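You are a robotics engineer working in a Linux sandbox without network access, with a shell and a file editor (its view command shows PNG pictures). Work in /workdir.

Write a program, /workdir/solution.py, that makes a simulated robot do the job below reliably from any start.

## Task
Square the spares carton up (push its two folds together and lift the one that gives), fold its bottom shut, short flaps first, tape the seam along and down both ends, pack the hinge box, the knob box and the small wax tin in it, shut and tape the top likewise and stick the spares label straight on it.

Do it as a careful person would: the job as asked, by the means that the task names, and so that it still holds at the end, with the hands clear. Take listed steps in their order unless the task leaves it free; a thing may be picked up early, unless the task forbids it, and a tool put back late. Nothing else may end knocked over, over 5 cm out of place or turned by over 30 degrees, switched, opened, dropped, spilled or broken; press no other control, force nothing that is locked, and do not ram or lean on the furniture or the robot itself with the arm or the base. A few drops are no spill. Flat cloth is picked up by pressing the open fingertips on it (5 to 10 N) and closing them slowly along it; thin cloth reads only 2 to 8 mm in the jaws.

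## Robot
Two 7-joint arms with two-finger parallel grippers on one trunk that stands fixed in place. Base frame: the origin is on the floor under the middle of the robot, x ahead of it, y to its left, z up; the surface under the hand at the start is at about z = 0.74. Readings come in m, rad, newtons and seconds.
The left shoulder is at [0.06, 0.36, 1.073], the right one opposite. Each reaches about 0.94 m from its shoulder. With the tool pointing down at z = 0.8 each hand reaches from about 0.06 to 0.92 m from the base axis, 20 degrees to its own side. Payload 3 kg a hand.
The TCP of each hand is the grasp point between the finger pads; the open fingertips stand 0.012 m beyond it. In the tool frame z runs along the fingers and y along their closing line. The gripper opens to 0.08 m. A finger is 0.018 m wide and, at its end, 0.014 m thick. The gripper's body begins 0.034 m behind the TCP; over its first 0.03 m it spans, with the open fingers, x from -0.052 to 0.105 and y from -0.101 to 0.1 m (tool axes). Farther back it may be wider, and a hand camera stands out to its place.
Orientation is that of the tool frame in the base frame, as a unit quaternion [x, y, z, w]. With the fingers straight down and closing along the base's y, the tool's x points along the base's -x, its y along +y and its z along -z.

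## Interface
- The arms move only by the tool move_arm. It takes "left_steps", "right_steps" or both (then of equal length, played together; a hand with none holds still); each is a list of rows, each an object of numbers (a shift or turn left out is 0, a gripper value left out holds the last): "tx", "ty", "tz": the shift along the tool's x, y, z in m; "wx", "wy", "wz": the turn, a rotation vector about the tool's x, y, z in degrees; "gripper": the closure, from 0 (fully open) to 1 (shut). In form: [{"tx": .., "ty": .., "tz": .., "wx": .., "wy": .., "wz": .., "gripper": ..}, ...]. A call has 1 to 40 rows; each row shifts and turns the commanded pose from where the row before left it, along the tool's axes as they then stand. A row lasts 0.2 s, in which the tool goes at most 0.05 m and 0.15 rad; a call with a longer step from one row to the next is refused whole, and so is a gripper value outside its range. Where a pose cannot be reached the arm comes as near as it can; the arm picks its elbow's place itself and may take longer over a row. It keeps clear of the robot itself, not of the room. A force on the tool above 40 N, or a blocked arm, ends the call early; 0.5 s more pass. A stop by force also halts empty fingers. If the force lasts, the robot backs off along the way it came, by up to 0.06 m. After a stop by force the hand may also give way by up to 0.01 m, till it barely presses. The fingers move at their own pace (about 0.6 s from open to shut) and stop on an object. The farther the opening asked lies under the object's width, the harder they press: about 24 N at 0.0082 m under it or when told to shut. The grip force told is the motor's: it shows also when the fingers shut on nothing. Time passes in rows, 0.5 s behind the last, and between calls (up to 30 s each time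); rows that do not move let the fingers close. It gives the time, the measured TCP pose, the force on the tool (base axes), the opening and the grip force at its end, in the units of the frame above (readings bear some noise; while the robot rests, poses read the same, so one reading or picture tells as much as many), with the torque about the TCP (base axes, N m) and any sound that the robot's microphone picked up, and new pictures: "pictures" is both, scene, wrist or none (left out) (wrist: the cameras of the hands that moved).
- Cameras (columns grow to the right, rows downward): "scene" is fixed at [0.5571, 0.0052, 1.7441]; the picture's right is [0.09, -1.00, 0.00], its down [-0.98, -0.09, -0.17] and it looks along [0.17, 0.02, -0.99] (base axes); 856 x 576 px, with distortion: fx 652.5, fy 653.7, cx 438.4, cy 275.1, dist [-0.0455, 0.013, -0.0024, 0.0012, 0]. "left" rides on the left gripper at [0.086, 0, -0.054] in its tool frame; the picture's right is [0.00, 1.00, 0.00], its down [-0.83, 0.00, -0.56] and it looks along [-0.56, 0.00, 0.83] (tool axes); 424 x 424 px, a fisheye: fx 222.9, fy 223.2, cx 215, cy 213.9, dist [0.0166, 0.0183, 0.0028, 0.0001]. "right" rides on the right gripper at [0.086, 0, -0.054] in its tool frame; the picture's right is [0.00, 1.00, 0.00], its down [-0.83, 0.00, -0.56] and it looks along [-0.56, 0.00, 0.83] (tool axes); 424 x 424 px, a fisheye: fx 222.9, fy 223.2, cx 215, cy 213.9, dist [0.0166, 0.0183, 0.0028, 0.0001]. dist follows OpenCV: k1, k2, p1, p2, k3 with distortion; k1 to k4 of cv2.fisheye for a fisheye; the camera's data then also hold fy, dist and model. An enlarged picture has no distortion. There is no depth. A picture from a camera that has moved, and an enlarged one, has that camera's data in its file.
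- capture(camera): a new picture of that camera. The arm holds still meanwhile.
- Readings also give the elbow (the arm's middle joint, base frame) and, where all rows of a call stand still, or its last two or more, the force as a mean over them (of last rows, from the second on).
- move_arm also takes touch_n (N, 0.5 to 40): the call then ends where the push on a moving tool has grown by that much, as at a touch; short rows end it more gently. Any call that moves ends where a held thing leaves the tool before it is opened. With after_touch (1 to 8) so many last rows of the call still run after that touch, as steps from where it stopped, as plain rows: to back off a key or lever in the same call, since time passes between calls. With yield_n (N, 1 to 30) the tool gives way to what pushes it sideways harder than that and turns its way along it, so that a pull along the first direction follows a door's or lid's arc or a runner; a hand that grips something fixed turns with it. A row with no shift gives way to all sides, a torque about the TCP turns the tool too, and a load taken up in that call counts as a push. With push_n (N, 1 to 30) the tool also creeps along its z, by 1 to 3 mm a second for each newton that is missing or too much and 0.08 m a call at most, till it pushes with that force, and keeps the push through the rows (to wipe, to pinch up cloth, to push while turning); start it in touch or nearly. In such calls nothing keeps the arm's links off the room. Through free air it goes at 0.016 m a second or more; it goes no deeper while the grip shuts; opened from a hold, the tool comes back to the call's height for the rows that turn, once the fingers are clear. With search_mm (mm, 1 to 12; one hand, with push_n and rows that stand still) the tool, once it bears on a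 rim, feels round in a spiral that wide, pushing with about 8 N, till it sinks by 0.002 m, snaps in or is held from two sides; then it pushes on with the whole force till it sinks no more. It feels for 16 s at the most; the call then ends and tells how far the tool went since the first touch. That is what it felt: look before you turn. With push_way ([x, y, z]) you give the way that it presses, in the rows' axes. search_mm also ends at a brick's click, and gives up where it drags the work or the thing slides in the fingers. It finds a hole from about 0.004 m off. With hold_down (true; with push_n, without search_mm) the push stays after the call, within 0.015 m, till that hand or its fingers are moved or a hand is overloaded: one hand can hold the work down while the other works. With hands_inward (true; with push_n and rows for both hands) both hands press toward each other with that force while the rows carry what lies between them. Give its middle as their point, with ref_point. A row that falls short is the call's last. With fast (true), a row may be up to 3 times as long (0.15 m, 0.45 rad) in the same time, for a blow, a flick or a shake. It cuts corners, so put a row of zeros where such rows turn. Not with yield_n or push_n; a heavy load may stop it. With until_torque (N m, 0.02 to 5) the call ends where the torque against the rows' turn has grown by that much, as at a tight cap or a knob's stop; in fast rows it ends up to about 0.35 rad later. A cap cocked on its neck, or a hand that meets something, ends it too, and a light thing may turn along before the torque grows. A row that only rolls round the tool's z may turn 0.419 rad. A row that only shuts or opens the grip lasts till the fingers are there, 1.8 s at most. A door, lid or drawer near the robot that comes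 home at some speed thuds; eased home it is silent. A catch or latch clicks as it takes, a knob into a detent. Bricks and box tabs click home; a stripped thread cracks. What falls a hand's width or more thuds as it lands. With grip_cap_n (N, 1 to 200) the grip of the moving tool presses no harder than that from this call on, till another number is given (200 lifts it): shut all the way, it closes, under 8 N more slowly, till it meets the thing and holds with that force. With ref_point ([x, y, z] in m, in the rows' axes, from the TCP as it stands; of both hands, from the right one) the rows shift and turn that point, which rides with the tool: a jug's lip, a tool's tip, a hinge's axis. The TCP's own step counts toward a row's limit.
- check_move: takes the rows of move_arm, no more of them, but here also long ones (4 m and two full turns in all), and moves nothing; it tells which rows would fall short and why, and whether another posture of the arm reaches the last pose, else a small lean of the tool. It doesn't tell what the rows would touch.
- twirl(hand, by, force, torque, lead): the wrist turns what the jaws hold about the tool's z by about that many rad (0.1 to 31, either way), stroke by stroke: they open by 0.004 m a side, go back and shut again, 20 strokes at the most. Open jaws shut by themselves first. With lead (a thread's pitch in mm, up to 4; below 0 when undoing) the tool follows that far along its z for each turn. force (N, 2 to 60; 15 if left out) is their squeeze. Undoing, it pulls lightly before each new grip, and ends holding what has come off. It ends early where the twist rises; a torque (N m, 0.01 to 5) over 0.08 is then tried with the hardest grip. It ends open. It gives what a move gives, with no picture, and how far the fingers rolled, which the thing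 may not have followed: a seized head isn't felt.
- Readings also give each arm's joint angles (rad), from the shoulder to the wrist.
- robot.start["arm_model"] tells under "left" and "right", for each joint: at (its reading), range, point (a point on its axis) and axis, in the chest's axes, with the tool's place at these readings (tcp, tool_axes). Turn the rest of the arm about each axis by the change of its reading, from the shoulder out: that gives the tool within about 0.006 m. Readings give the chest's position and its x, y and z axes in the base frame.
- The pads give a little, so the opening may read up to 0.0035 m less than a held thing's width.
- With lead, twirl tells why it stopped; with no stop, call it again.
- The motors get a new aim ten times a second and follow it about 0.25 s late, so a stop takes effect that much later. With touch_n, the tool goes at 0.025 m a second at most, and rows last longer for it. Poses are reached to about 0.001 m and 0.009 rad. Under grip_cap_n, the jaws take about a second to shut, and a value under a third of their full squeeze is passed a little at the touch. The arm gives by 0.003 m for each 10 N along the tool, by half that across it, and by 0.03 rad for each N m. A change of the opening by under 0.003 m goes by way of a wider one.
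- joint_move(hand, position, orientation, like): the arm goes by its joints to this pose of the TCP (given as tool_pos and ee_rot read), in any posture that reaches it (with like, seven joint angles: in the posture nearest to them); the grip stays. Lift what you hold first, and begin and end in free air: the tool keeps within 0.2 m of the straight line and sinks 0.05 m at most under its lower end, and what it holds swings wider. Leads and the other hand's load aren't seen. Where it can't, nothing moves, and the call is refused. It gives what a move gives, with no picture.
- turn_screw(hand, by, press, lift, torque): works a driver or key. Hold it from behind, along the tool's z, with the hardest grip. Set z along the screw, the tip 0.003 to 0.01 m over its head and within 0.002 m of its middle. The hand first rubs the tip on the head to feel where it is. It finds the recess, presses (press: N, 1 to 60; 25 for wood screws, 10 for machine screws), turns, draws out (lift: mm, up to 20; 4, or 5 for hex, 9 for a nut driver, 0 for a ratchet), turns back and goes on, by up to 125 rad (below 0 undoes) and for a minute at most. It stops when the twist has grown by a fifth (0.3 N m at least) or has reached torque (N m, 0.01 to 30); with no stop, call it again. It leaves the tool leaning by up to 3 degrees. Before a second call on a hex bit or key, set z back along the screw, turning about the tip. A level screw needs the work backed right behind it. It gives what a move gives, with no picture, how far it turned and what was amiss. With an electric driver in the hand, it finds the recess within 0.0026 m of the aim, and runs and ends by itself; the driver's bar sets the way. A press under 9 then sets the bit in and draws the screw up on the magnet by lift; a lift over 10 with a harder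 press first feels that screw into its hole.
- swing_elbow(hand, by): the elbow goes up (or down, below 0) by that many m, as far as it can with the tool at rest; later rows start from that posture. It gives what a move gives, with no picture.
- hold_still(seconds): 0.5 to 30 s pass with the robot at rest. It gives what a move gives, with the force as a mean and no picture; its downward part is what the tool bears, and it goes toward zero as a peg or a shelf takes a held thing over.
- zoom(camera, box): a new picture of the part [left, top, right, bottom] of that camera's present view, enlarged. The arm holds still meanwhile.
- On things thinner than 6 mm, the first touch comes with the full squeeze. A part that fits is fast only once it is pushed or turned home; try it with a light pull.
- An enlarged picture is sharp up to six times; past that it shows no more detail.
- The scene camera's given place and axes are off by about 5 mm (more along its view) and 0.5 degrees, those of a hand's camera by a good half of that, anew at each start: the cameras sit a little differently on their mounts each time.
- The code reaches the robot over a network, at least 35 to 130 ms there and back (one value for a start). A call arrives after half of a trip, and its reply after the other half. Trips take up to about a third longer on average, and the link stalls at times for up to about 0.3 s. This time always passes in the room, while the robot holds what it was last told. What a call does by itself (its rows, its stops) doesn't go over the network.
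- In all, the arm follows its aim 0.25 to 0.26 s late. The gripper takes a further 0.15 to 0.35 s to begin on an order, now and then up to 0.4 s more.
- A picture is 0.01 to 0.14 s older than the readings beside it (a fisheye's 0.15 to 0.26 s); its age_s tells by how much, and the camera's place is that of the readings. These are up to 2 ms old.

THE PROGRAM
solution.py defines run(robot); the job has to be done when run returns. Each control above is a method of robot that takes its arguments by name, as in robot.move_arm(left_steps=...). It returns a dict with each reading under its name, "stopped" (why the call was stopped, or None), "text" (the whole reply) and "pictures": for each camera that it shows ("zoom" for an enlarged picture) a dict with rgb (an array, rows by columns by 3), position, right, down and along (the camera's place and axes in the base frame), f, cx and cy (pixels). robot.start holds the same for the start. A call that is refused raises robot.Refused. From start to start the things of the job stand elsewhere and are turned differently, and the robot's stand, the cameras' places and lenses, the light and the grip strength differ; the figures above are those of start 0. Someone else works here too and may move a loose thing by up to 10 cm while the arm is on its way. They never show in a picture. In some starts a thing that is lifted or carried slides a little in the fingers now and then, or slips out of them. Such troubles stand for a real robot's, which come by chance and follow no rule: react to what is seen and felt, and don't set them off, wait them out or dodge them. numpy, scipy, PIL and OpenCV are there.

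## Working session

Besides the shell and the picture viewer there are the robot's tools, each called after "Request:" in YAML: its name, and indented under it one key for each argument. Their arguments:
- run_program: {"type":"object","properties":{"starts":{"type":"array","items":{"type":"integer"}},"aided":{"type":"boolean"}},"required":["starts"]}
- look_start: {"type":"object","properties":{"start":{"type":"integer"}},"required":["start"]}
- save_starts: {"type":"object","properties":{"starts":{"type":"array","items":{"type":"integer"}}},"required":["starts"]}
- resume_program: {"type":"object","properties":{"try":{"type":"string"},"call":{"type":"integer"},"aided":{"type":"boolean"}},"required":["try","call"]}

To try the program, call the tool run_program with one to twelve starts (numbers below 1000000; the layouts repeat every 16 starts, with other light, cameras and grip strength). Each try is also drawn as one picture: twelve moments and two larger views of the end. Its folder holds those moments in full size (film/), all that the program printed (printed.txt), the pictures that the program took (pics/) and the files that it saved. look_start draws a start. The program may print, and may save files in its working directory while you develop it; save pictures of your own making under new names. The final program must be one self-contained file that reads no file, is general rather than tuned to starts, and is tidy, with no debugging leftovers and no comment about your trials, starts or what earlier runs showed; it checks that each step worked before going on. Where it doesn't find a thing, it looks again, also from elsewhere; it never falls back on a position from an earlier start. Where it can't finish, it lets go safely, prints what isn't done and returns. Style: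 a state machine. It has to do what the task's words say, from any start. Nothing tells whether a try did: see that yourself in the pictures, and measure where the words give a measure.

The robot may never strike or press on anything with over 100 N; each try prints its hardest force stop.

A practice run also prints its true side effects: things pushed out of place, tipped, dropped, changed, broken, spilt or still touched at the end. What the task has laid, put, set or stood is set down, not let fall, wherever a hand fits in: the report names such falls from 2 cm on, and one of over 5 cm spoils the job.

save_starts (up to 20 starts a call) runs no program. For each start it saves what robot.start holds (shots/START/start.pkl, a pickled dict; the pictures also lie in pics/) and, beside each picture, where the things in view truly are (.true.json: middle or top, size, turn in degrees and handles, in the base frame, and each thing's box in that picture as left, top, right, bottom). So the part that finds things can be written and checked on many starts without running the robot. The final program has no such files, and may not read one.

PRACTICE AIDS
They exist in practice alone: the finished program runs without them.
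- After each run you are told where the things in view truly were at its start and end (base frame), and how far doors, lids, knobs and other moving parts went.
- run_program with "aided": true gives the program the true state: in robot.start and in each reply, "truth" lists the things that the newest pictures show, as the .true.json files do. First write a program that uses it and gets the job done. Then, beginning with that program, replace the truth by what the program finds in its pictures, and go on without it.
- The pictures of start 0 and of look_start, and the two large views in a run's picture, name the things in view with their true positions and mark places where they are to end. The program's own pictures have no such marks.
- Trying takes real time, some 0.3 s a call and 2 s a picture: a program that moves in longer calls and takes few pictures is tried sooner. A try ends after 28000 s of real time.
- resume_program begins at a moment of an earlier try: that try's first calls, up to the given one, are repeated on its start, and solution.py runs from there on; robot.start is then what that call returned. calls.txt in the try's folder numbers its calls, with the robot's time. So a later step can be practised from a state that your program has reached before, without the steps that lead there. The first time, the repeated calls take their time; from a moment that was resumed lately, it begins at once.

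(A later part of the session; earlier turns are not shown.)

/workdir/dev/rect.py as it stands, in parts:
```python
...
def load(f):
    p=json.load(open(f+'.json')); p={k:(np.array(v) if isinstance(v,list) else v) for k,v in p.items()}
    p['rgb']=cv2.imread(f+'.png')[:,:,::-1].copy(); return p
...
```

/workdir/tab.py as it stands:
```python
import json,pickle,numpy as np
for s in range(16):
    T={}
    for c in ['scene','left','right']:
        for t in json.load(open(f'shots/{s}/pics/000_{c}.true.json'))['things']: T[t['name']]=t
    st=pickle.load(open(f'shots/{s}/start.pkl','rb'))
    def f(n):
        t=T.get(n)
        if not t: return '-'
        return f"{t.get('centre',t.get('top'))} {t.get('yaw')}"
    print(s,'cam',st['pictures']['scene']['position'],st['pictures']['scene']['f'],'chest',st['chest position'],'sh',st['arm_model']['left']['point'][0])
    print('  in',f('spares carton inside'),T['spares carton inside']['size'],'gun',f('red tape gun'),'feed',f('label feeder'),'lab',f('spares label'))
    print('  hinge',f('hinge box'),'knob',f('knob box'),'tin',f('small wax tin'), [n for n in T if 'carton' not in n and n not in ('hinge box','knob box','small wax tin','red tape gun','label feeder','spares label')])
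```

View /workdir/pics/m.png

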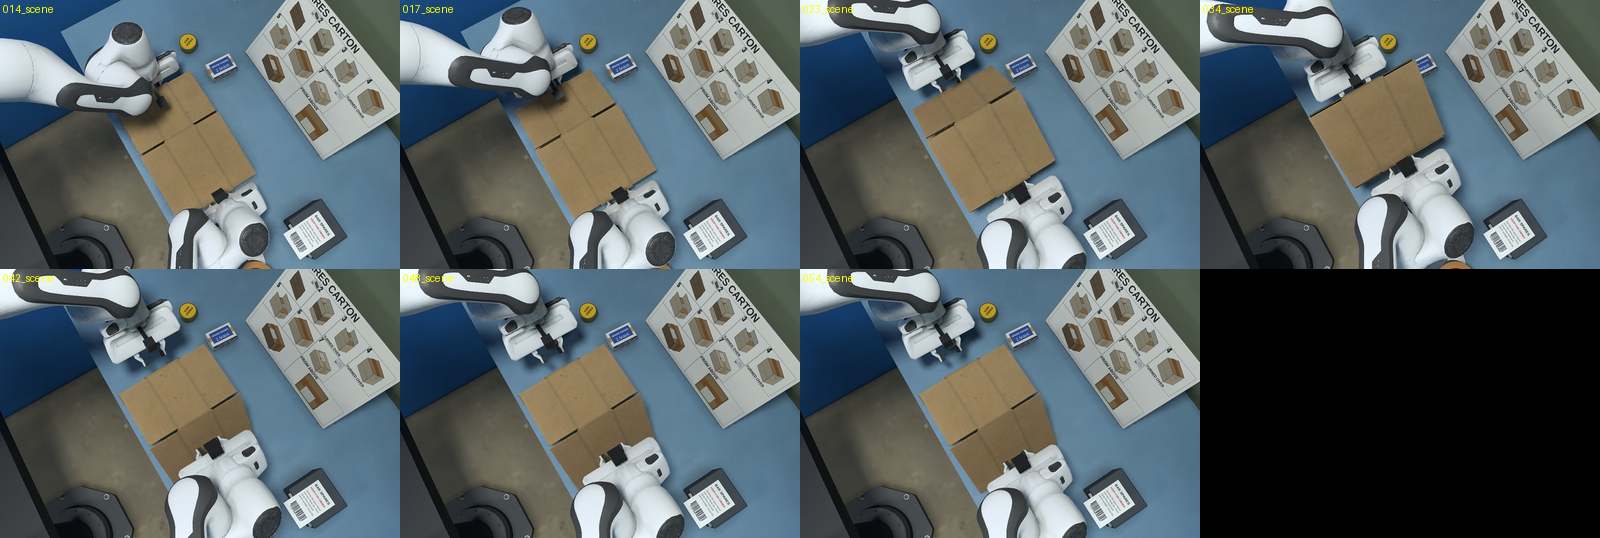

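```bash
cd /workdir; ls; ls dev; cat dev/lib.py
```

```text
dev
pics
runs
shots
solution.py
start0
tab.py
e1.py
e2.py
e3.py
e4.py
e5.py
e6.py
e7.py
k1.py
kin.py
lib.py
mk.sh
mont.py
rect.py
st1.py
import numpy as np, cv2, time
from scipy.spatial.transform import Rotation as Rot
np.set_printoptions(precision=4,suppress=True,linewidth=160)
X,Y,Z=np.eye(3)
def unit(v):
    v=np.asarray(v,float); return v/np.linalg.norm(v)
def rot(axis,deg): return Rot.from_rotvec(unit(axis)*np.radians(deg)).as_matrix()
def pose(p,R=np.eye(3)):
    T=np.eye(4); T[:3,:3]=R; T[:3,3]=p; return T
def axes(z,x=None,y=None):
    z=unit(z)
    if x is not None:
        y=unit(np.cross(z,x)); x=np.cross(y,z)
    else:
        x=unit(np.cross(y,z)); y=np.cross(z,x)
    return np.column_stack([x,y,z])
DOWN=axes(-Z,x=-X)
def down(yaw): return rot(Z,yaw)@DOWN
inv=np.linalg.inv
def app(T,p): return np.asarray(p,float)@T[:3,:3].T+T[:3,3]
def shift(T,d):
    T=T.copy(); T[:3,3]+=d; return T
def turn(T,c,axis,deg):
    R=rot(axis,deg); return pose(c+R@(T[:3,3]-c),R@T[:3,:3])
def rv(R): return Rot.from_matrix(R).as_rotvec()
def blend(A,B,s):
    return pose(A[:3,3]+s*(B[:3,3]-A[:3,3]),A[:3,:3]@Rot.from_rotvec(s*rv(A[:3,:3].T@B[:3,:3])).as_matrix())
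def nsteps(A,B,step,ang):
    return max(np.linalg.norm(B[:3,3]-A[:3,3])/step,np.linalg.norm(rv(A[:3,:3].T@B[:3,:3]))/ang)
class Bot:
    def __init__(s,robot):
        s.r=robot; s.last=robot.start if 'left_tool_pos' in robot.start else robot.hold_still(seconds=.5); s.cmd={h:s.meas(h) for h in ('left','right')}; s.truth={}; s.note(robot.start); s.n=0; s.verbose=True
    def note(s,r):
        for t in r.get('truth') or []: s.truth[t['name'].replace('spares carton ','')]=t
        if 'left_tool_pos' in r: s.last=r
        return r
    def meas(s,h): return pose(s.last[h+'_tool_pos'],Rot.from_quat(s.last[h+'_ee_rot']).as_matrix())
    def force(s,h): return np.array(s.last[h+'_ft_force'])
    def rows(s,A,Ts):
        out=[]
        for B in Ts:
            D=inv(A)@B; w=np.degrees(rv(D[:3,:3])); t=D[:3,3]
            out.append(dict(tx=float(t[0]),ty=float(t[1]),tz=float(t[2]),wx=float(w[0]),wy=float(w[1]),wz=float(w[2]))); A=B
        return out
    def go(s,left=None,right=None,step=0.04,ang=0.13,grip=None,tag='',ease=True,**kw):
        W={h:([w] if isinstance(w,np.ndarray) else list(w)) for h,w in (('left',left),('right',right)) if w is not None}
        n=max(map(len,W.values()))
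        for h in W: W[h]=[s.cmd[h]]+W[h]+[W[h][-1]]*(n-len(W[h]))
        ks=np.r_[0,np.cumsum([max(1e-6,max(nsteps(W[h][i],W[h][i+1],step,ang) for h in W)) for i in range(n)])]
        tot=ks[-1]
        if ease and tot>.3:
            k=int(np.ceil(max(tot-1.3,0))); w=np.array([.6]+[1.]*k+[.5,.2]); ts=np.cumsum(w)/w.sum()*tot
        else:
            k=max(1,int(np.ceil(tot-1e-4))); ts=np.arange(1,k+1)/k*tot
        P={h:[] for h in W}
        for t in ts:
            i=min(max(np.searchsorted(ks,t-1e-9)-1,0),n-1)
            for h in W: P[h].append(blend(W[h][i],W[h][i+1],min(1,(t-ks[i])/(ks[i+1]-ks[i]))))
        N=len(next(iter(P.values())))
        for a in range(0,N,40):
            args={}
            for h in P:
                rows=s.rows(s.cmd[h],P[h][a:a+40])
                g=grip.get(h) if isinstance(grip,dict) else grip
                if g is not None and a==0: rows[0]['gripper']=float(g)
                args[h+'_steps']=rows
            r=s.note(s.r.move_arm(**args,**kw)); s.n+=1
            for h in P: s.cmd[h]=P[h][a:a+40][-1]
            bad=[h for h in P if np.linalg.norm(s.meas(h)[:3,3]-s.cmd[h][:3,3])>.006+.0008*np.linalg.norm(s.force(h)) or np.linalg.norm(rv(s.meas(h)[:3,:3].T@s.cmd[h][:3,:3]))>.07]
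            if s.verbose or bad or r['stopped']: s.say(tag,P)
            for h in bad: print('  RESYNC',h,np.round(r[h+'_joint angles'],2)); s.cmd[h]=s.meas(h)
            if r['stopped'] or 'push_n' in kw or 'yield_n' in kw:
                for h in P: s.cmd[h]=s.meas(h)
            if r['stopped']: break
        return r
    def say(s,tag,hs=('left','right')):
        r=s.last; t=f"[{r['time']:.0f}] {tag}"
        for h in hs:
            M=s.meas(h); e=(M[:3,3]-s.cmd[h][:3,3])*1000; ea=np.degrees(np.linalg.norm(rv(M[:3,:3].T@s.cmd[h][:3,:3])))
            t+=f" {h[0]}:{M[:3,3].round(3)} e{e.round(0)} {ea:.1f}d F{s.force(h).round(1)} w{r[h+'_grip_width']*1000:.1f}"
        if r['stopped']: t+=' STOP '+str(r['stopped'])[11:75]
        ex=[k for k in r if k not in ('stopped','text','pictures','truth','time','chest position','chest axes') and not k.startswith(('left','right','stop','hardest'))]
        for k in ex: t+=f" {k}={r[k]}"
        print(' '.join(t.split()))
    def still(s,h=('left','right'),n=3,tag='still',**kw):
        if isinstance(h,str): h=[h]
        r=s.note(s.r.move_arm(**{k+'_steps':[{}]*n for k in h},**kw))
        if tag: s.say(tag,h)
        return r
    def grip(s,h,g,**kw):
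        r=s.note(s.r.move_arm(**{h+'_steps':[{'gripper':float(g)}]},**kw)); s.say('grip',[h]); return r
    def jm(s,h,T,like=None):
        kw={} if like is None else {'like':[float(x) for x in like]}
        r=s.note(s.r.joint_move(hand=h,position=[float(x) for x in T[:3,3]],orientation=[float(x) for x in Rot.from_matrix(T[:3,:3]).as_quat()],**kw))
        s.cmd[h]=T; s.say('jm',[h]); return r
    def cap(s,c): return s.note(s.r.capture(camera=c))['pictures'][c]
    def zoom(s,c,box): return s.note(s.r.zoom(camera=c,box=[int(x) for x in box]))['pictures']['zoom']
    def cam(s,c):
        p=dict(s.r.start['pictures'][c]) if c in s.r.start.get('pictures',{}) else None
        if p is None or c!='scene': 
            if not hasattr(s,'cams'): s.cams={}
            if c=='scene':
                if c not in s.cams: s.cams[c]=s.cap(c)
                return s.cams[c]
            T=s.meas(c); R=T[:3,:3]
            p=dict(position=app(T,[.086,0,-.054]),right=R@Y,down=R@[-.8264,0,-.5631],along=R@[-.5631,0,.8264],f=222.9,fy=222.9,cx=212,cy=212,dist=[.0166,.0183,0,0],model='fisheye',rgb=np.zeros((424,424,3)))
        return p
    def peek(s,c,P,rad):
        p=s.cam(c); u=project(p,np.array([P]))[0]; r=p['f']*rad/np.linalg.norm(P-np.array(p['position']))
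        H,Wd=p['rgb'].shape[:2]
        return s.zoom(c,[max(0,u[0]-r),max(0,u[1]-r),min(Wd-1,u[0]+r),min(H-1,u[1]+r)])
    def angles(s):
        print('   ',' '.join(f"{''.join(w[0] for w in n.split())}={t['now']:.0f}" for n,t in sorted(s.truth.items()) if 'now' in t))
def project(p,P):
    P=np.asarray(P,float); d=P-p['position']
    x,y,z=d@p['right'],d@p['down'],d@p['along']
    k=p.get('dist'); m=p.get('model')
    if m=='fisheye':
        r=np.hypot(x,y)+1e-12; th=np.arctan2(r,z); t2=th*th
        td=th*(1+t2*(k[0]+t2*(k[1]+t2*(k[2]+t2*k[3])))); a,b=x/r*td,y/r*td
    else:
        a,b=x/z,y/z
        if k is not None:
            r2=a*a+b*b; g=1+r2*(k[0]+r2*(k[1]+r2*k[4]))
            a,b=a*g+2*k[2]*a*b+k[3]*(r2+2*a*a),b*g+k[2]*(r2+2*b*b)+2*k[3]*a*b
    return np.stack([p['cx']+p['f']*a,p['cy']+p.get('fy',p['f'])*b],-1)

def tip(P,R,d): return pose(np.array(P)-R@np.array(d),R)
def look(b,c='scene'):
    b.cap(c); b.angles()
ROLLER=np.array([.141,-.05,0])
def gunpose(P,al,s=-X):
    a=np.radians(al); u=-s*np.cos(a)-Z*np.sin(a); v=Z*np.cos(a)-s*np.sin(a)
    R=np.column_stack([u,v,np.cross(u,v)]); return pose(np.array(P)-R@ROLLER,R)
def eye(P,d,dist,x=Z):
    Rc=axes(d,x=x); R=Rc@rot(Y,34.27); return pose(np.array(P)-unit(d)*dist-R@[.086,0,-.054],R)
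```

```bash
cd /workdir/dev; cat st1.py; cat e7.py; cat e6.py; cat mk.sh; cat mont.py; cat kin.py; cat rect.py
```

```text
XC=.665; Y0=-.01; TZ=.74
def drag(b,c,yaw):
    F=pose(c,rot(Z,yaw)); G=pose([XC,Y0+.11,c[2]])
    L=pose([0,.12,.012],down(-90)); R=pose([0,-.11,.012],down(90))
    up=[0,0,.03]
    b.go(left=shift(F@L,up),right=shift(F@R,up),grip=.3)
    b.go(left=shift(F@L,[0,0,-.005]),right=shift(F@R,[0,0,-.003]),step=.008,tag='press')
    b.go(left=shift(G@L,[0,0,-.005]),right=shift(G@R,[0,0,-.003]),step=.012,tag='drag')
    b.go(left=shift(G@L,up),right=shift(G@R,up),step=.02)
def square(b):
    A=np.array([XC,Y0+.30,TZ]); C=np.array([XC,Y0-.08,TZ]); B=np.array([XC,Y0+.08,TZ+.0035])
    RL=rot(X,-5)@down(90); RR=rot(X,24)@down(90)
    def L(P): return tip(P,RL,[.009,0,.012])
    def R(P): return tip(P,RR,[-.009,0,.012])
    b.go(left=L(A+[0,.01,.035]),right=R(C+[0,-.01,.035]),grip=.5)
    b.go(left=L(A+[0,.01,.003]),right=R(C+[0,-.01,.0095]),step=.008,tag='down')
    b.go(left=L(A+[0,-.012,.003]),right=R(C+[0,.012,.0095]),step=.004,tag='squeeze')
    def arc(th,p,dz=0):
        t=np.radians(th); P=B+.22*np.array([0,np.cos(t),np.sin(t)]); return L(P+p*unit(C-P)+[0,0,-dz])
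    b.go(left=[arc(5,.012),arc(8,.012)],right=R(C+[0,.012,.0095]),step=.004,tag='pop'); look(b)
    b.go(left=[arc(t,.006) for t in (12,16,20,25,30,35,40,45)],right=[R(C+[0,.003,.009])],step=.012,tag='45'); look(b)
    b.go(left=[arc(t,.006,.001) for t in (50,55,60,65,70,74)],right=[R(C+[0,.0,.009])],step=.012,tag='74'); look(b)
    b.go(left=arc(75,.004,.003),right=R(C+[0,-.08,.04]),step=.02,tag='off'); 
    b.go(left=[arc(t,.003,.002) for t in (80,85,90)],step=.012,tag='90'); look(b)
    b.go(left=[arc(t,.002,.001) for t in (95,100,105,110,115)],step=.012,tag='115'); look(b)
    b.go(left=[arc(t,.0,.0) for t in (110,105,100,95)]+[arc(90,-.002),arc(85,-.005),arc(82,-.03)],step=.012,tag='back'); look(b)
def run(robot):
    b=Bot(robot)
    A=np.array([XC,Y0+.30,TZ]); C=np.array([XC,Y0-.08,TZ]); B=np.array([XC,Y0+.08,TZ+.0035])
    def L(P,t=5): return tip(P,rot(X,-t)@down(90),[.009,0,.012])
    def R(P,t=24): return tip(P,rot(X,t)@down(90),[-.009,0,.012])
    t=np.radians(8); P=B+.22*np.array([0,np.cos(t),np.sin(t)])
    b.cmd=dict(left=L(P+.012*unit(C-P)),right=R(C+[0,.012,.0095]))
    def st(th,p):
        d=np.sqrt(.22**2+.16**2+2*.22*.16*np.cos(np.radians(th))); h=.22*.16*np.sin(np.radians(th))/d
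        z=TZ+.02+h; tl=np.interp(th,[10,50],[5,45]); tr=np.interp(th,[10,50],[24,45])
        return L([XC,Y0+.11+d/2-p,z],tl),R([XC,Y0+.11-d/2+p,z],tr)
    def seq(ths,p,pic=True):
        W=[st(t,p) for t in ths]; b.verbose=False
        b.go(left=[w[0] for w in W],right=[w[1] for w in W],step=.012)
        r=b.note(robot.hold_still(seconds=1.5)); fl,fr=b.force('left'),b.force('right')
        d=app(b.meas('left'),[.009,0,.012])-app(b.meas('right'),[-.009,0,.012]); d=np.linalg.norm(d)
        th=np.degrees(np.arccos((d*d-.22**2-.16**2)/(2*.22*.16))); h=.22*.16*np.sin(np.radians(th))/d
        print(f'th {th:.1f} Fl {fl} Fr {fr} M {h*(fl[1]-fr[1])/2:.3f}')
        if pic: look(b)
    seq([12,15,20],.008)
    seq([25,30,35,40],.004,False); seq([45,50,55,60],.003)
    for t in (75,90,105,120): seq([t-10,t-5,t],.002,t==120)
    for t in (112,104,96,88,80,70,60): seq([t],.001,t in(96,80,60))
def run(robot):
    b=Bot(robot)
    drag(b,[.7,.02,.7525],0); look(b); print(b.truth['back wall']['centre'],b.truth['inside'])
    square(b); print(b.truth['inside'])
#!/bin/bash
cd /workdir/dev; cat lib.py "$@" > ../solution.py
import sys,glob,os
from PIL import Image,ImageDraw
# usage: mont.py [run] [cols] [width] [pattern] [from] [to]
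a=sys.argv[1:]
run=sorted(glob.glob('/workdir/runs/*'))[-1] if not a or a[0]=='-' else glob.glob(f'/workdir/runs/{int(a[0]):03d}_*')[0]
cols=int(a[1]) if len(a)>1 else 3; w=int(a[2]) if len(a)>2 else 500
pat=a[3] if len(a)>3 else ''
fs=[f for f in sorted(glob.glob(run+f'/pics/*{pat}*.png')) if not os.path.basename(f).startswith('000')]
if len(a)>4: fs=fs[int(a[4]):int(a[5]) if len(a)>5 else None]
ims=[Image.open(f).convert('RGB') for f in fs]
ims=[i.resize((w,int(i.height*w/i.width)),Image.LANCZOS) for i in ims]
rows=[ims[i:i+cols] for i in range(0,len(ims),cols)]
W=Image.new('RGB',(w*min(cols,len(ims)),sum(max(i.height for i in r) for r in rows)))
y=0;k=0
for r in rows:
    for j,i in enumerate(r):
        ImageDraw.Draw(i).text((3,3),os.path.basename(fs[k])[:-4],fill=(255,255,0)); k+=1
        W.paste(i,(j*w,y))
    y+=max(i.height for i in r)
W.save('/workdir/pics/m.png'); print(run,len(fs),W.size)
import pickle,numpy as np
from lib import *
_st=pickle.load(open('/workdir/shots/0/start.pkl','rb'))
def K(a): return np.array([[0,-a[2],a[1]],[a[2],0,-a[0]],[-a[1],a[0],0]])
class Kin:
    def __init__(s,h,st=_st):
        m=st['arm_model'][h]; s.at=np.array(m['at']); s.lo,s.hi=np.array(m['range']).T
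        s.P=np.array(m['point'])+st['chest position']; s.A=np.array([unit(a) for a in m['axis']])
        s.T=pose(np.array(m['tcp'])+st['chest position'],Rot.from_matrix(np.array(m['tool_axes']).T).as_matrix())
        s.K=[K(a) for a in s.A]; s.K2=[k@k for k in s.K]
    def fk(s,q):
        R=np.eye(3); t=np.zeros(3); P=[];A=[]
        for i in range(7):
            P.append(R@s.P[i]+t); A.append(R@s.A[i]); d=q[i]-s.at[i]
            Ri=np.eye(3)+np.sin(d)*s.K[i]+(1-np.cos(d))*s.K2[i]
            t=t+R@(s.P[i]-Ri@s.P[i]); R=R@Ri
        return pose(t,R)@s.T,np.array(P),np.array(A)
    def ik(s,T,q,it=60,null=.25):
        q=np.array(q,float); mid=(s.lo+s.hi)/2; half=(s.hi-s.lo)/2
        for i in range(it):
            F,P,A=s.fk(q); e=np.r_[T[:3,3]-F[:3,3],.3*rv(T[:3,:3]@F[:3,:3].T)]
            J=np.vstack([np.cross(A,F[:3,3]-P).T,.3*A.T]); Ji=J.T@inv(J@J.T+1e-4*np.eye(6))
            g=-((q-mid)/half)**5*null*(i<it-6)
            dq=Ji@e+(np.eye(7)-Ji@J)@g; dq*=min(1,.3/(np.abs(dq).max()+1e-9)); q=np.clip(q+dq,s.lo,s.hi)
        return q,np.linalg.norm(e)
    def margin(s,q): return np.minimum(q-s.lo,s.hi-q)
    def path(s,Ts,q=None,show=True,names=None):
        q=s.at if q is None else q; prev=s.fk(q)[0]; worst=9; err=0
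        for k,T in enumerate(Ts):
            n=int(nsteps(prev,T,.05,.2))+1; em=0
            for j in range(n): q,e=s.ik(blend(prev,T,(j+1)/n),q,14); em=max(em,e)
            q,e=s.ik(T,q,25); prev=T; m=s.margin(q); worst=min(worst,m.min()); err=max(err,e)
            if show: print(names[k] if names else k,T[:3,3].round(2),'q',q.round(2),'m%.2f j%d e%.3f/%.3f'%(m.min(),m.argmin()+1,e,em),'elbow',s.fk(q)[1][3].round(2))
        return q,worst,err
import json,numpy as np,cv2
from lib import *
def load(f):
    p=json.load(open(f+'.json')); p={k:(np.array(v) if isinstance(v,list) else v) for k,v in p.items()}
    p['rgb']=cv2.imread(f+'.png')[:,:,::-1].copy(); return p
def rect(p,o,u,v,ur,vr,res,grid=0.01):
    a=np.arange(ur[0],ur[1],res); c=np.arange(vr[1],vr[0],-res)
    A,C=np.meshgrid(a,c); P=np.array(o)+A[...,None]*np.array(u)+C[...,None]*np.array(v)
    uv=project(p,P).astype(np.float32)
    im=cv2.remap(p['rgb'],uv[...,0],uv[...,1],cv2.INTER_CUBIC)
    if grid:
        ov=im.copy()
        for k in range(int(np.ceil(ur[0]/grid)),int(np.floor(ur[1]/grid))+1):
            x=int(round((k*grid-ur[0])/res)); cv2.line(ov,(x,0),(x,im.shape[0]),(0,255,0) if k%5 else (255,255,0),1)
            if k%2==0: cv2.putText(im,str(int(round(k*grid*1000))),(x+1,10),0,.35,(255,0,255)); cv2.putText(ov,str(int(round(k*grid*1000))),(x+1,10),0,.35,(255,0,255))
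        for k in range(int(np.ceil(vr[0]/grid)),int(np.floor(vr[1]/grid))+1):
            y=int(round((vr[1]-k*grid)/res)); cv2.line(ov,(0,y),(im.shape[1],y),(0,255,0) if k%5 else (255,255,0),1)
            if k%2==0: cv2.putText(im,str(int(round(k*grid*1000))),(0,y-1),0,.35,(255,0,255)); cv2.putText(ov,str(int(round(k*grid*1000))),(0,y-1),0,.35,(255,0,255))
        im=cv2.addWeighted(im,.7,ov,.3,0)
    return im
def save(im,f='/workdir/pics/m.png'): cv2.imwrite(f,im[:,:,::-1])
def ray(p,uv):
    uv=np.array(uv,float); d=p['along']+(uv[0]-p['cx'])/p['f']*p['right']+(uv[1]-p['cy'])/p['f']*p['down']; return d
def onz(p,uv,z):
    d=ray(p,uv); return p['position']+d*(z-p['position'][2])/d[2]
```

View /workdir/start0/pics/000_scene.png

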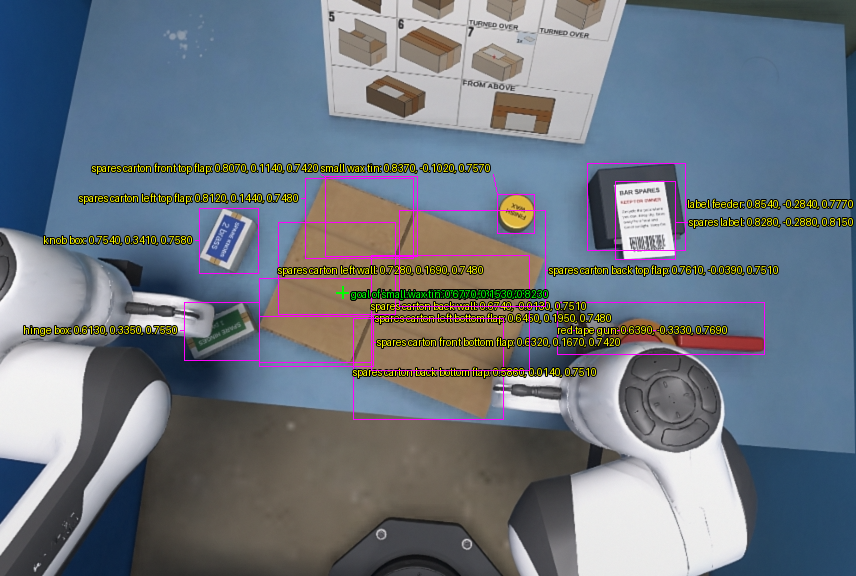

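```bash
cd /workdir; ls shots/0 shots/0/pics; python3 -c "
import json,glob
f=glob.glob('shots/0/pics/*scene.true.json')[0]
d=json.load(open(f))
for t in (d if isinstance(d,list) else d.get('things',d)): print(t)
"; ls runs; ls runs/011_start12; cat runs/011_start12/printed.txt | cut -c1-250; python3 tab.py | head -40
```

```text
shots/0:
pics
start.pkl

shots/0/pics:
000_left.json
000_left.png
000_left.true.json
000_right.json
000_right.png
000_right.true.json
000_scene.json
000_scene.png
000_scene.true.json
{'name': 'hinge box', 'centre': [0.613, 0.335, 0.755], 'size': [0.1, 0.048, 0.03], 'yaw': 121.0, 'tilt': 0, 'foot_top_z': [0.74, 0.77], 'box': [184, 302, 259, 360]}
{'name': 'spares carton inside', 'top': [0.677, 0.153, 0.823], 'size': [0.208, 0.148], 'yaw': -107.0}
{'name': 'knob box', 'centre': [0.754, 0.341, 0.758], 'size': [0.085, 0.052, 0.036], 'yaw': 162.0, 'tilt': 0, 'foot_top_z': [0.74, 0.776], 'box': [199, 208, 258, 273]}
{'name': 'small wax tin', 'centre': [0.837, -0.102, 0.757], 'size': [0.056, 0.056, 0.034], 'yaw': 72.0, 'tilt': 0, 'foot_top_z': [0.74, 0.774], 'box': [497, 194, 534, 233]}
{'name': 'spares label', 'centre': [0.828, -0.288, 0.815], 'size': [0.076, 0.114, 0.0], 'yaw': -80.0, 'tilt': 0, 'foot_top_z': [0.814, 0.816], 'box': [615, 181, 675, 259]}
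{'name': 'red tape gun', 'centre': [0.639, -0.333, 0.769], 'size': [0.307, 0.125, 0.058], 'yaw': 92.0, 'tilt': 0, 'foot_top_z': [0.74, 0.798], 'handles': [[0.66, -0.426, 0.769]], 'box': [557, 302, 764, 354]}
{'name': 'spares carton left bottom flap', 'centre': [0.645, 0.195, 0.748], 'handles': [[0.606, 0.179, 0.749]], 'moves': 'turns', 'axis': [-0.29, -0.96, 0.03], 'pivot': [0.684, 0.183, 0.748], 'now': 0.0, 'shut_open': [90.0, 0.0], 'box': [259, 278, 371, 362]}
{'name': 'spares carton back bottom flap', 'centre': [0.586, 0.014, 0.751], 'handles': [[0.545, -0.011, 0.751]], 'moves': 'turns', 'axis': [-0.29, -0.96, 0.0], 'pivot': [0.625, 0.002, 0.751], 'now': 0.0, 'shut_open': [90.0, 0.0], 'box': [353, 318, 503, 419]}
{'name': 'spares carton front bottom flap', 'centre': [0.632, 0.167, 0.742], 'handles': [[0.612, 0.21, 0.742]], 'moves': 'turns', 'axis': [0.29, 0.96, 0.0], 'pivot': [0.671, 0.155, 0.742], 'now': 0.0, 'shut_open': [90.0, 0.0], 'box': [259, 316, 373, 366]}
{'name': 'spares carton back wall', 'centre': [0.674, -0.013, 0.751], 'moves': 'turns', 'axis': [-0.96, 0.29, 0.0], 'pivot': [0.642, -0.118, 0.749], 'now': 178.0, 'shut_open': [90.0, 0.0], 'box': [371, 255, 529, 370]}
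{'name': 'spares carton left wall', 'centre': [0.728, 0.169, 0.748], 'moves': 'turns', 'axis': [-0.96, 0.29, 0.0], 'pivot': [0.705, 0.093, 0.749], 'now': 2.0, 'shut_open': [90.0, 0.0], 'box': [278, 222, 395, 314]}
{'name': 'spares carton back top flap', 'centre': [0.761, -0.039, 0.751], 'handles': [[0.792, -0.048, 0.751]], 'moves': 'turns', 'axis': [0.29, 0.96, 0.0], 'pivot': [0.723, -0.027, 0.751], 'now': 0.0, 'shut_open': [90.0, 0.0], 'box': [399, 210, 545, 306]}
{'name': 'spares carton left top flap', 'centre': [0.812, 0.144, 0.748], 'handles': [[0.843, 0.135, 0.748]], 'moves': 'turns', 'axis': [0.29, 0.96, -0.03], 'pivot': [0.773, 0.156, 0.748], 'now': 0.0, 'shut_open': [90.0, 0.0], 'box': [305, 178, 413, 258]}
{'name': 'label feeder', 'centre': [0.854, -0.284, 0.777], 'size': [0.12, 0.118, 0.075], 'yaw': -80.0, 'tilt': 0, 'foot_top_z': [0.74, 0.815], 'box': [587, 163, 685, 250]}
{'name': 'spares carton front top flap', 'centre': [0.807, 0.114, 0.742], 'handles': [[0.838, 0.105, 0.742]], 'moves': 'turns', 'axis': [-0.29, -0.96, 0.0], 'pivot': [0.768, 0.126, 0.742], 'now': 0.0, 'shut_open': [90.0, 0.0], 'box': [325, 176, 417, 256]}
002_start6
003_start3
004_start12
005_start12
006_start12
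007_start3
008_start3
009_start3
010_start12
011_start12
calls.txt
film
film.png
pics
printed.txt
solution.py
th 31.9 Fl [-0.5  6.5 -0.5] Fr [ 0.4 -7.1 -0.4] M 0.346
    bbf=0 btf=0 bw=149 fbf=0 ftf=0 lbf=0 ltf=0 lw=31 rtf=-0
th 45.4 Fl [-0.5  3.2  0. ] Fr [-0.3 -2.4  0.4] M 0.200
th 63.0 Fl [-0.4  2.4 -0.1] Fr [-0.2 -2.7  0.1] M 0.246
    bbf=0 btf=0 bw=117 fbf=0 ftf=0 lbf=0 ltf=0 lw=63 rbf=0 rtf=-0 rw=63
th 76.3 Fl [-0.9  1.2 -0.2] Fr [-0.3 -1.2 -0.7] M 0.136
th 91.3 Fl [-1.8  1.6 -1. ] Fr [ 0.4 -2.1 -1. ] M 0.242
th 106.3 Fl [ 0.1 -0.1 -0.4] Fr [ 0.3 -1.2 -0.4] M 0.080
th 121.2 Fl [-0.2  1.3 -0.9] Fr [ 0.1 -1.8 -0.7] M 0.241
    bbf=0 btf=0 bw=58 fbf=0 ftf=0 lbf=0 ltf=0 lw=122 rbf=0 rtf=-0 rw=122
th 112.8 Fl [ 0.   2.4 -1.3] Fr [ 0.1 -1.2 -0.8] M 0.270
th 104.8 Fl [ 0.1  0.9 -0.4] Fr [ 0.5 -0.5 -0.4] M 0.101
th 96.6 Fl [-0.4 -0.2  0. ] Fr [ 0.5  0.  -0.2] M -0.014
    bbf=0 btf=0 bw=125 fbf=0 ftf=0 lbf=0 ltf=0 lw=55 rbf=0 rtf=0 rw=55
th 88.9 Fl [ 0.1  0.2 -0.1] Fr [-0.6 -1.1  0. ] M 0.083
th 81.1 Fl [-0.3 -0.2 -0.8] Fr [-0.3 -0.1  0.4] M -0.006
    bbf=0 btf=0 bw=125 fbf=0 ftf=0 lbf=0 ltf=0 lw=55 rbf=0 rtf=0 rw=55
th 71.5 Fl [ 0.9  1.  -0.5] Fr [-0.3 -0.3 -0.4] M 0.070
th 62.3 Fl [ 0.4  0.6 -0.7] Fr [-1.   0.9  0.8] M -0.014
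    bbf=0 btf=0 bw=125 fbf=0 ftf=0 lbf=0 ltf=0 lw=55 rbf=0 rtf=0 rw=55
0 cam [0.5571 0.0052 1.7441] 652.5 chest [-0.0001, -0.0, 1.0728] sh [0.06, 0.36, 0.0]
  in [0.677, 0.153, 0.823] -107.0 [0.208, 0.148] gun [0.639, -0.333, 0.769] 92.0 feed [0.854, -0.284, 0.777] -80.0 lab [0.828, -0.288, 0.815] -80.0
  hinge [0.613, 0.335, 0.755] 121.0 knob [0.754, 0.341, 0.758] 162.0 tin [0.837, -0.102, 0.757] 72.0 []
1 cam [ 0.4338 -0.7794  1.4352] 742.3 chest [0.0001, -0.0001, 1.0729] sh [0.06, 0.36, 0.0]
  in [0.653, -0.126, 0.823] -73.0 [0.208, 0.148] gun [0.666, -0.535, 0.769] 65.0 feed - lab [0.885, -0.467, 0.815] -94.0
  hinge [0.743, 0.159, 0.755] 119.0 knob [0.575, 0.068, 0.758] 6.0 tin [0.898, 0.132, 0.757] -172.0 []
2 cam [0.3924 0.6095 1.68  ] 678.3 chest [0.0001, 0.0, 1.073] sh [0.06, 0.36, 0.0]
  in [0.593, 0.238, 0.823] -79.0 [0.208, 0.148] gun [0.65, -0.315, 0.769] 94.0 feed [0.813, -0.24, 0.777] -95.0 lab [0.787, -0.238, 0.815] -95.0
  hinge [0.819, 0.532, 0.755] 165.0 knob [0.64, 0.465, 0.758] 95.0 tin [0.909, 0.137, 0.757] 179.0 []
3 cam [ 0.4896 -0.0253  1.7524] 626.7 chest [-0.0, 0.0, 1.0731] sh [0.06, 0.36, 0.0]
  in [0.655, 0.0, 0.823] -90.0 [0.208, 0.148] gun [0.635, -0.466, 0.769] 82.0 feed [0.841, -0.4, 0.777] -90.0 lab [0.815, -0.4, 0.815] -90.0
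  hinge [0.779, 0.282, 0.755] 172.0 knob [0.597, 0.29, 0.758] -70.0 tin [0.757, 0.182, 0.757] 26.0 []
4 cam [ 0.4351 -0.5767  1.495 ] 771.7 chest [0.0001, -0.0001, 1.0731] sh [0.06, 0.36, 0.0]
  in [0.681, 0.123, 0.823] -102.0 [0.208, 0.148] gun [0.696, -0.385, 0.769] 80.0 feed - lab [0.844, -0.282, 0.815] -99.0
  hinge [0.773, 0.31, 0.755] 36.0 knob [0.664, 0.305, 0.758] 88.0 tin [0.919, 0.23, 0.757] 129.0 []
5 cam [ 0.4584 -0.616   1.4938] 771.7 chest [0.0002, -0.0, 1.073] sh [0.06, 0.36, 0.0]
  in [0.647, 0.089, 0.823] -83.0 [0.208, 0.148] gun [0.65, -0.374, 0.769] 78.0 feed [0.864, -0.273, 0.777] -113.0 lab [0.84, -0.263, 0.815] -113.0
  hinge [0.897, 0.145, 0.755] -113.0 knob [0.699, 0.306, 0.758] 179.0 tin [0.914, 0.37, 0.757] 154.0 []
6 cam [0.7138 0.5492 1.6024] 618.5 chest [0.0002, -0.0001, 1.0731] sh [0.06, 0.36, 0.0]
  in [0.681, 0.062, 0.823] -103.0 [0.208, 0.148] gun [0.748, -0.384, 0.769] 82.0 feed - lab [0.913, -0.335, 0.815] -75.0
  hinge [0.748, 0.357, 0.755] 94.0 knob [0.737, 0.23, 0.758] -12.0 tin [0.896, 0.216, 0.757] 48.0 []
7 cam [0.4176 0.2373 1.7721] 504.2 chest [-0.0, -0.0, 1.073] sh [0.06, 0.36, 0.0]
  in [0.629, 0.088, 0.823] -84.0 [0.208, 0.148] gun [0.612, -0.344, 0.769] 82.0 feed [0.847, -0.265, 0.777] -61.0 lab [0.825, -0.278, 0.815] -61.0
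  hinge [0.602, 0.423, 0.755] -70.0 knob [0.7, 0.307, 0.758] -149.0 tin [0.777, 0.436, 0.757] -105.0 []
8 cam [0.4275 0.0764 1.7209] 737.1 chest [-0.0, -0.0001, 1.073] sh [0.06, 0.36, 0.0]
  in [0.688, -0.069, 0.823] -94.0 [0.208, 0.148] gun [0.707, -0.57, 0.769] 98.0 feed - lab [0.874, -0.389, 0.815] -94.0
  hinge [0.777, 0.135, 0.755] 109.0 knob [0.681, 0.134, 0.758] 74.0 tin [0.581, 0.279, 0.757] 45.0 []
9 cam [0.4265 0.4984 1.5781] 678.0 chest [-0.0001, 0.0001, 1.0728] sh [0.06, 0.36, 0.0]
  in [0.655, 0.1, 0.823] -90.0 [0.208, 0.148] gun [0.635, -0.366, 0.769] 82.0 feed [0.841, -0.3, 0.777] -90.0 lab [0.815, -0.3, 0.815] -90.0
  hinge [0.903, 0.249, 0.755] -41.0 knob [0.549, 0.271, 0.758] -90.0 tin [0.906, 0.088, 0.757] 51.0 []
10 cam [0.5107 0.0311 1.8269] 714.6 chest [0.0001, -0.0, 1.0729] sh [0.06, 0.36, 0.0]
  in [0.701, -0.034, 0.823] -96.0 [0.208, 0.148] gun [0.619, -0.496, 0.769] 79.0 feed [0.81, -0.413, 0.777] -72.0 lab [0.786, -0.421, 0.815] -72.0
  hinge [0.821, 0.309, 0.755] -148.0 knob [0.654, 0.216, 0.758] -137.0 tin [0.759, 0.197, 0.757] -66.0 []
11 cam [0.4749 0.4649 1.577 ] 678.9 chest [-0.0001, 0.0, 1.073] sh [0.06, 0.36, 0.0]
  in [0.655, 0.0, 0.823] -90.0 [0.208, 0.148] gun [0.635, -0.466, 0.769] 82.0 feed [0.841, -0.4, 0.777] -90.0 lab [0.815, -0.4, 0.815] -90.0
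  hinge [0.707, 0.26, 0.755] 89.0 knob [0.576, 0.214, 0.758] -70.0 tin [0.835, 0.223, 0.757] -30.0 []
12 cam [ 0.5887 -0.1342  1.7652] 751.3 chest [-0.0, -0.0001, 1.0732] sh [0.06, 0.36, 0.0]
  in [0.655, 0.1, 0.823] -90.0 [0.208, 0.148] gun [0.635, -0.366, 0.769] 82.0 feed [0.841, -0.3, 0.777] -90.0 lab [0.815, -0.3, 0.815] -90.0
  hinge [0.693, 0.389, 0.755] 103.0 knob [0.89, 0.248, 0.758] -3.0 tin [0.846, 0.375, 0.757] -157.0 []
13 cam [ 0.2667 -0.6482  1.3937] 771.7 chest [-0.0001, -0.0001, 1.0729] sh [0.06, 0.36, 0.0]
```

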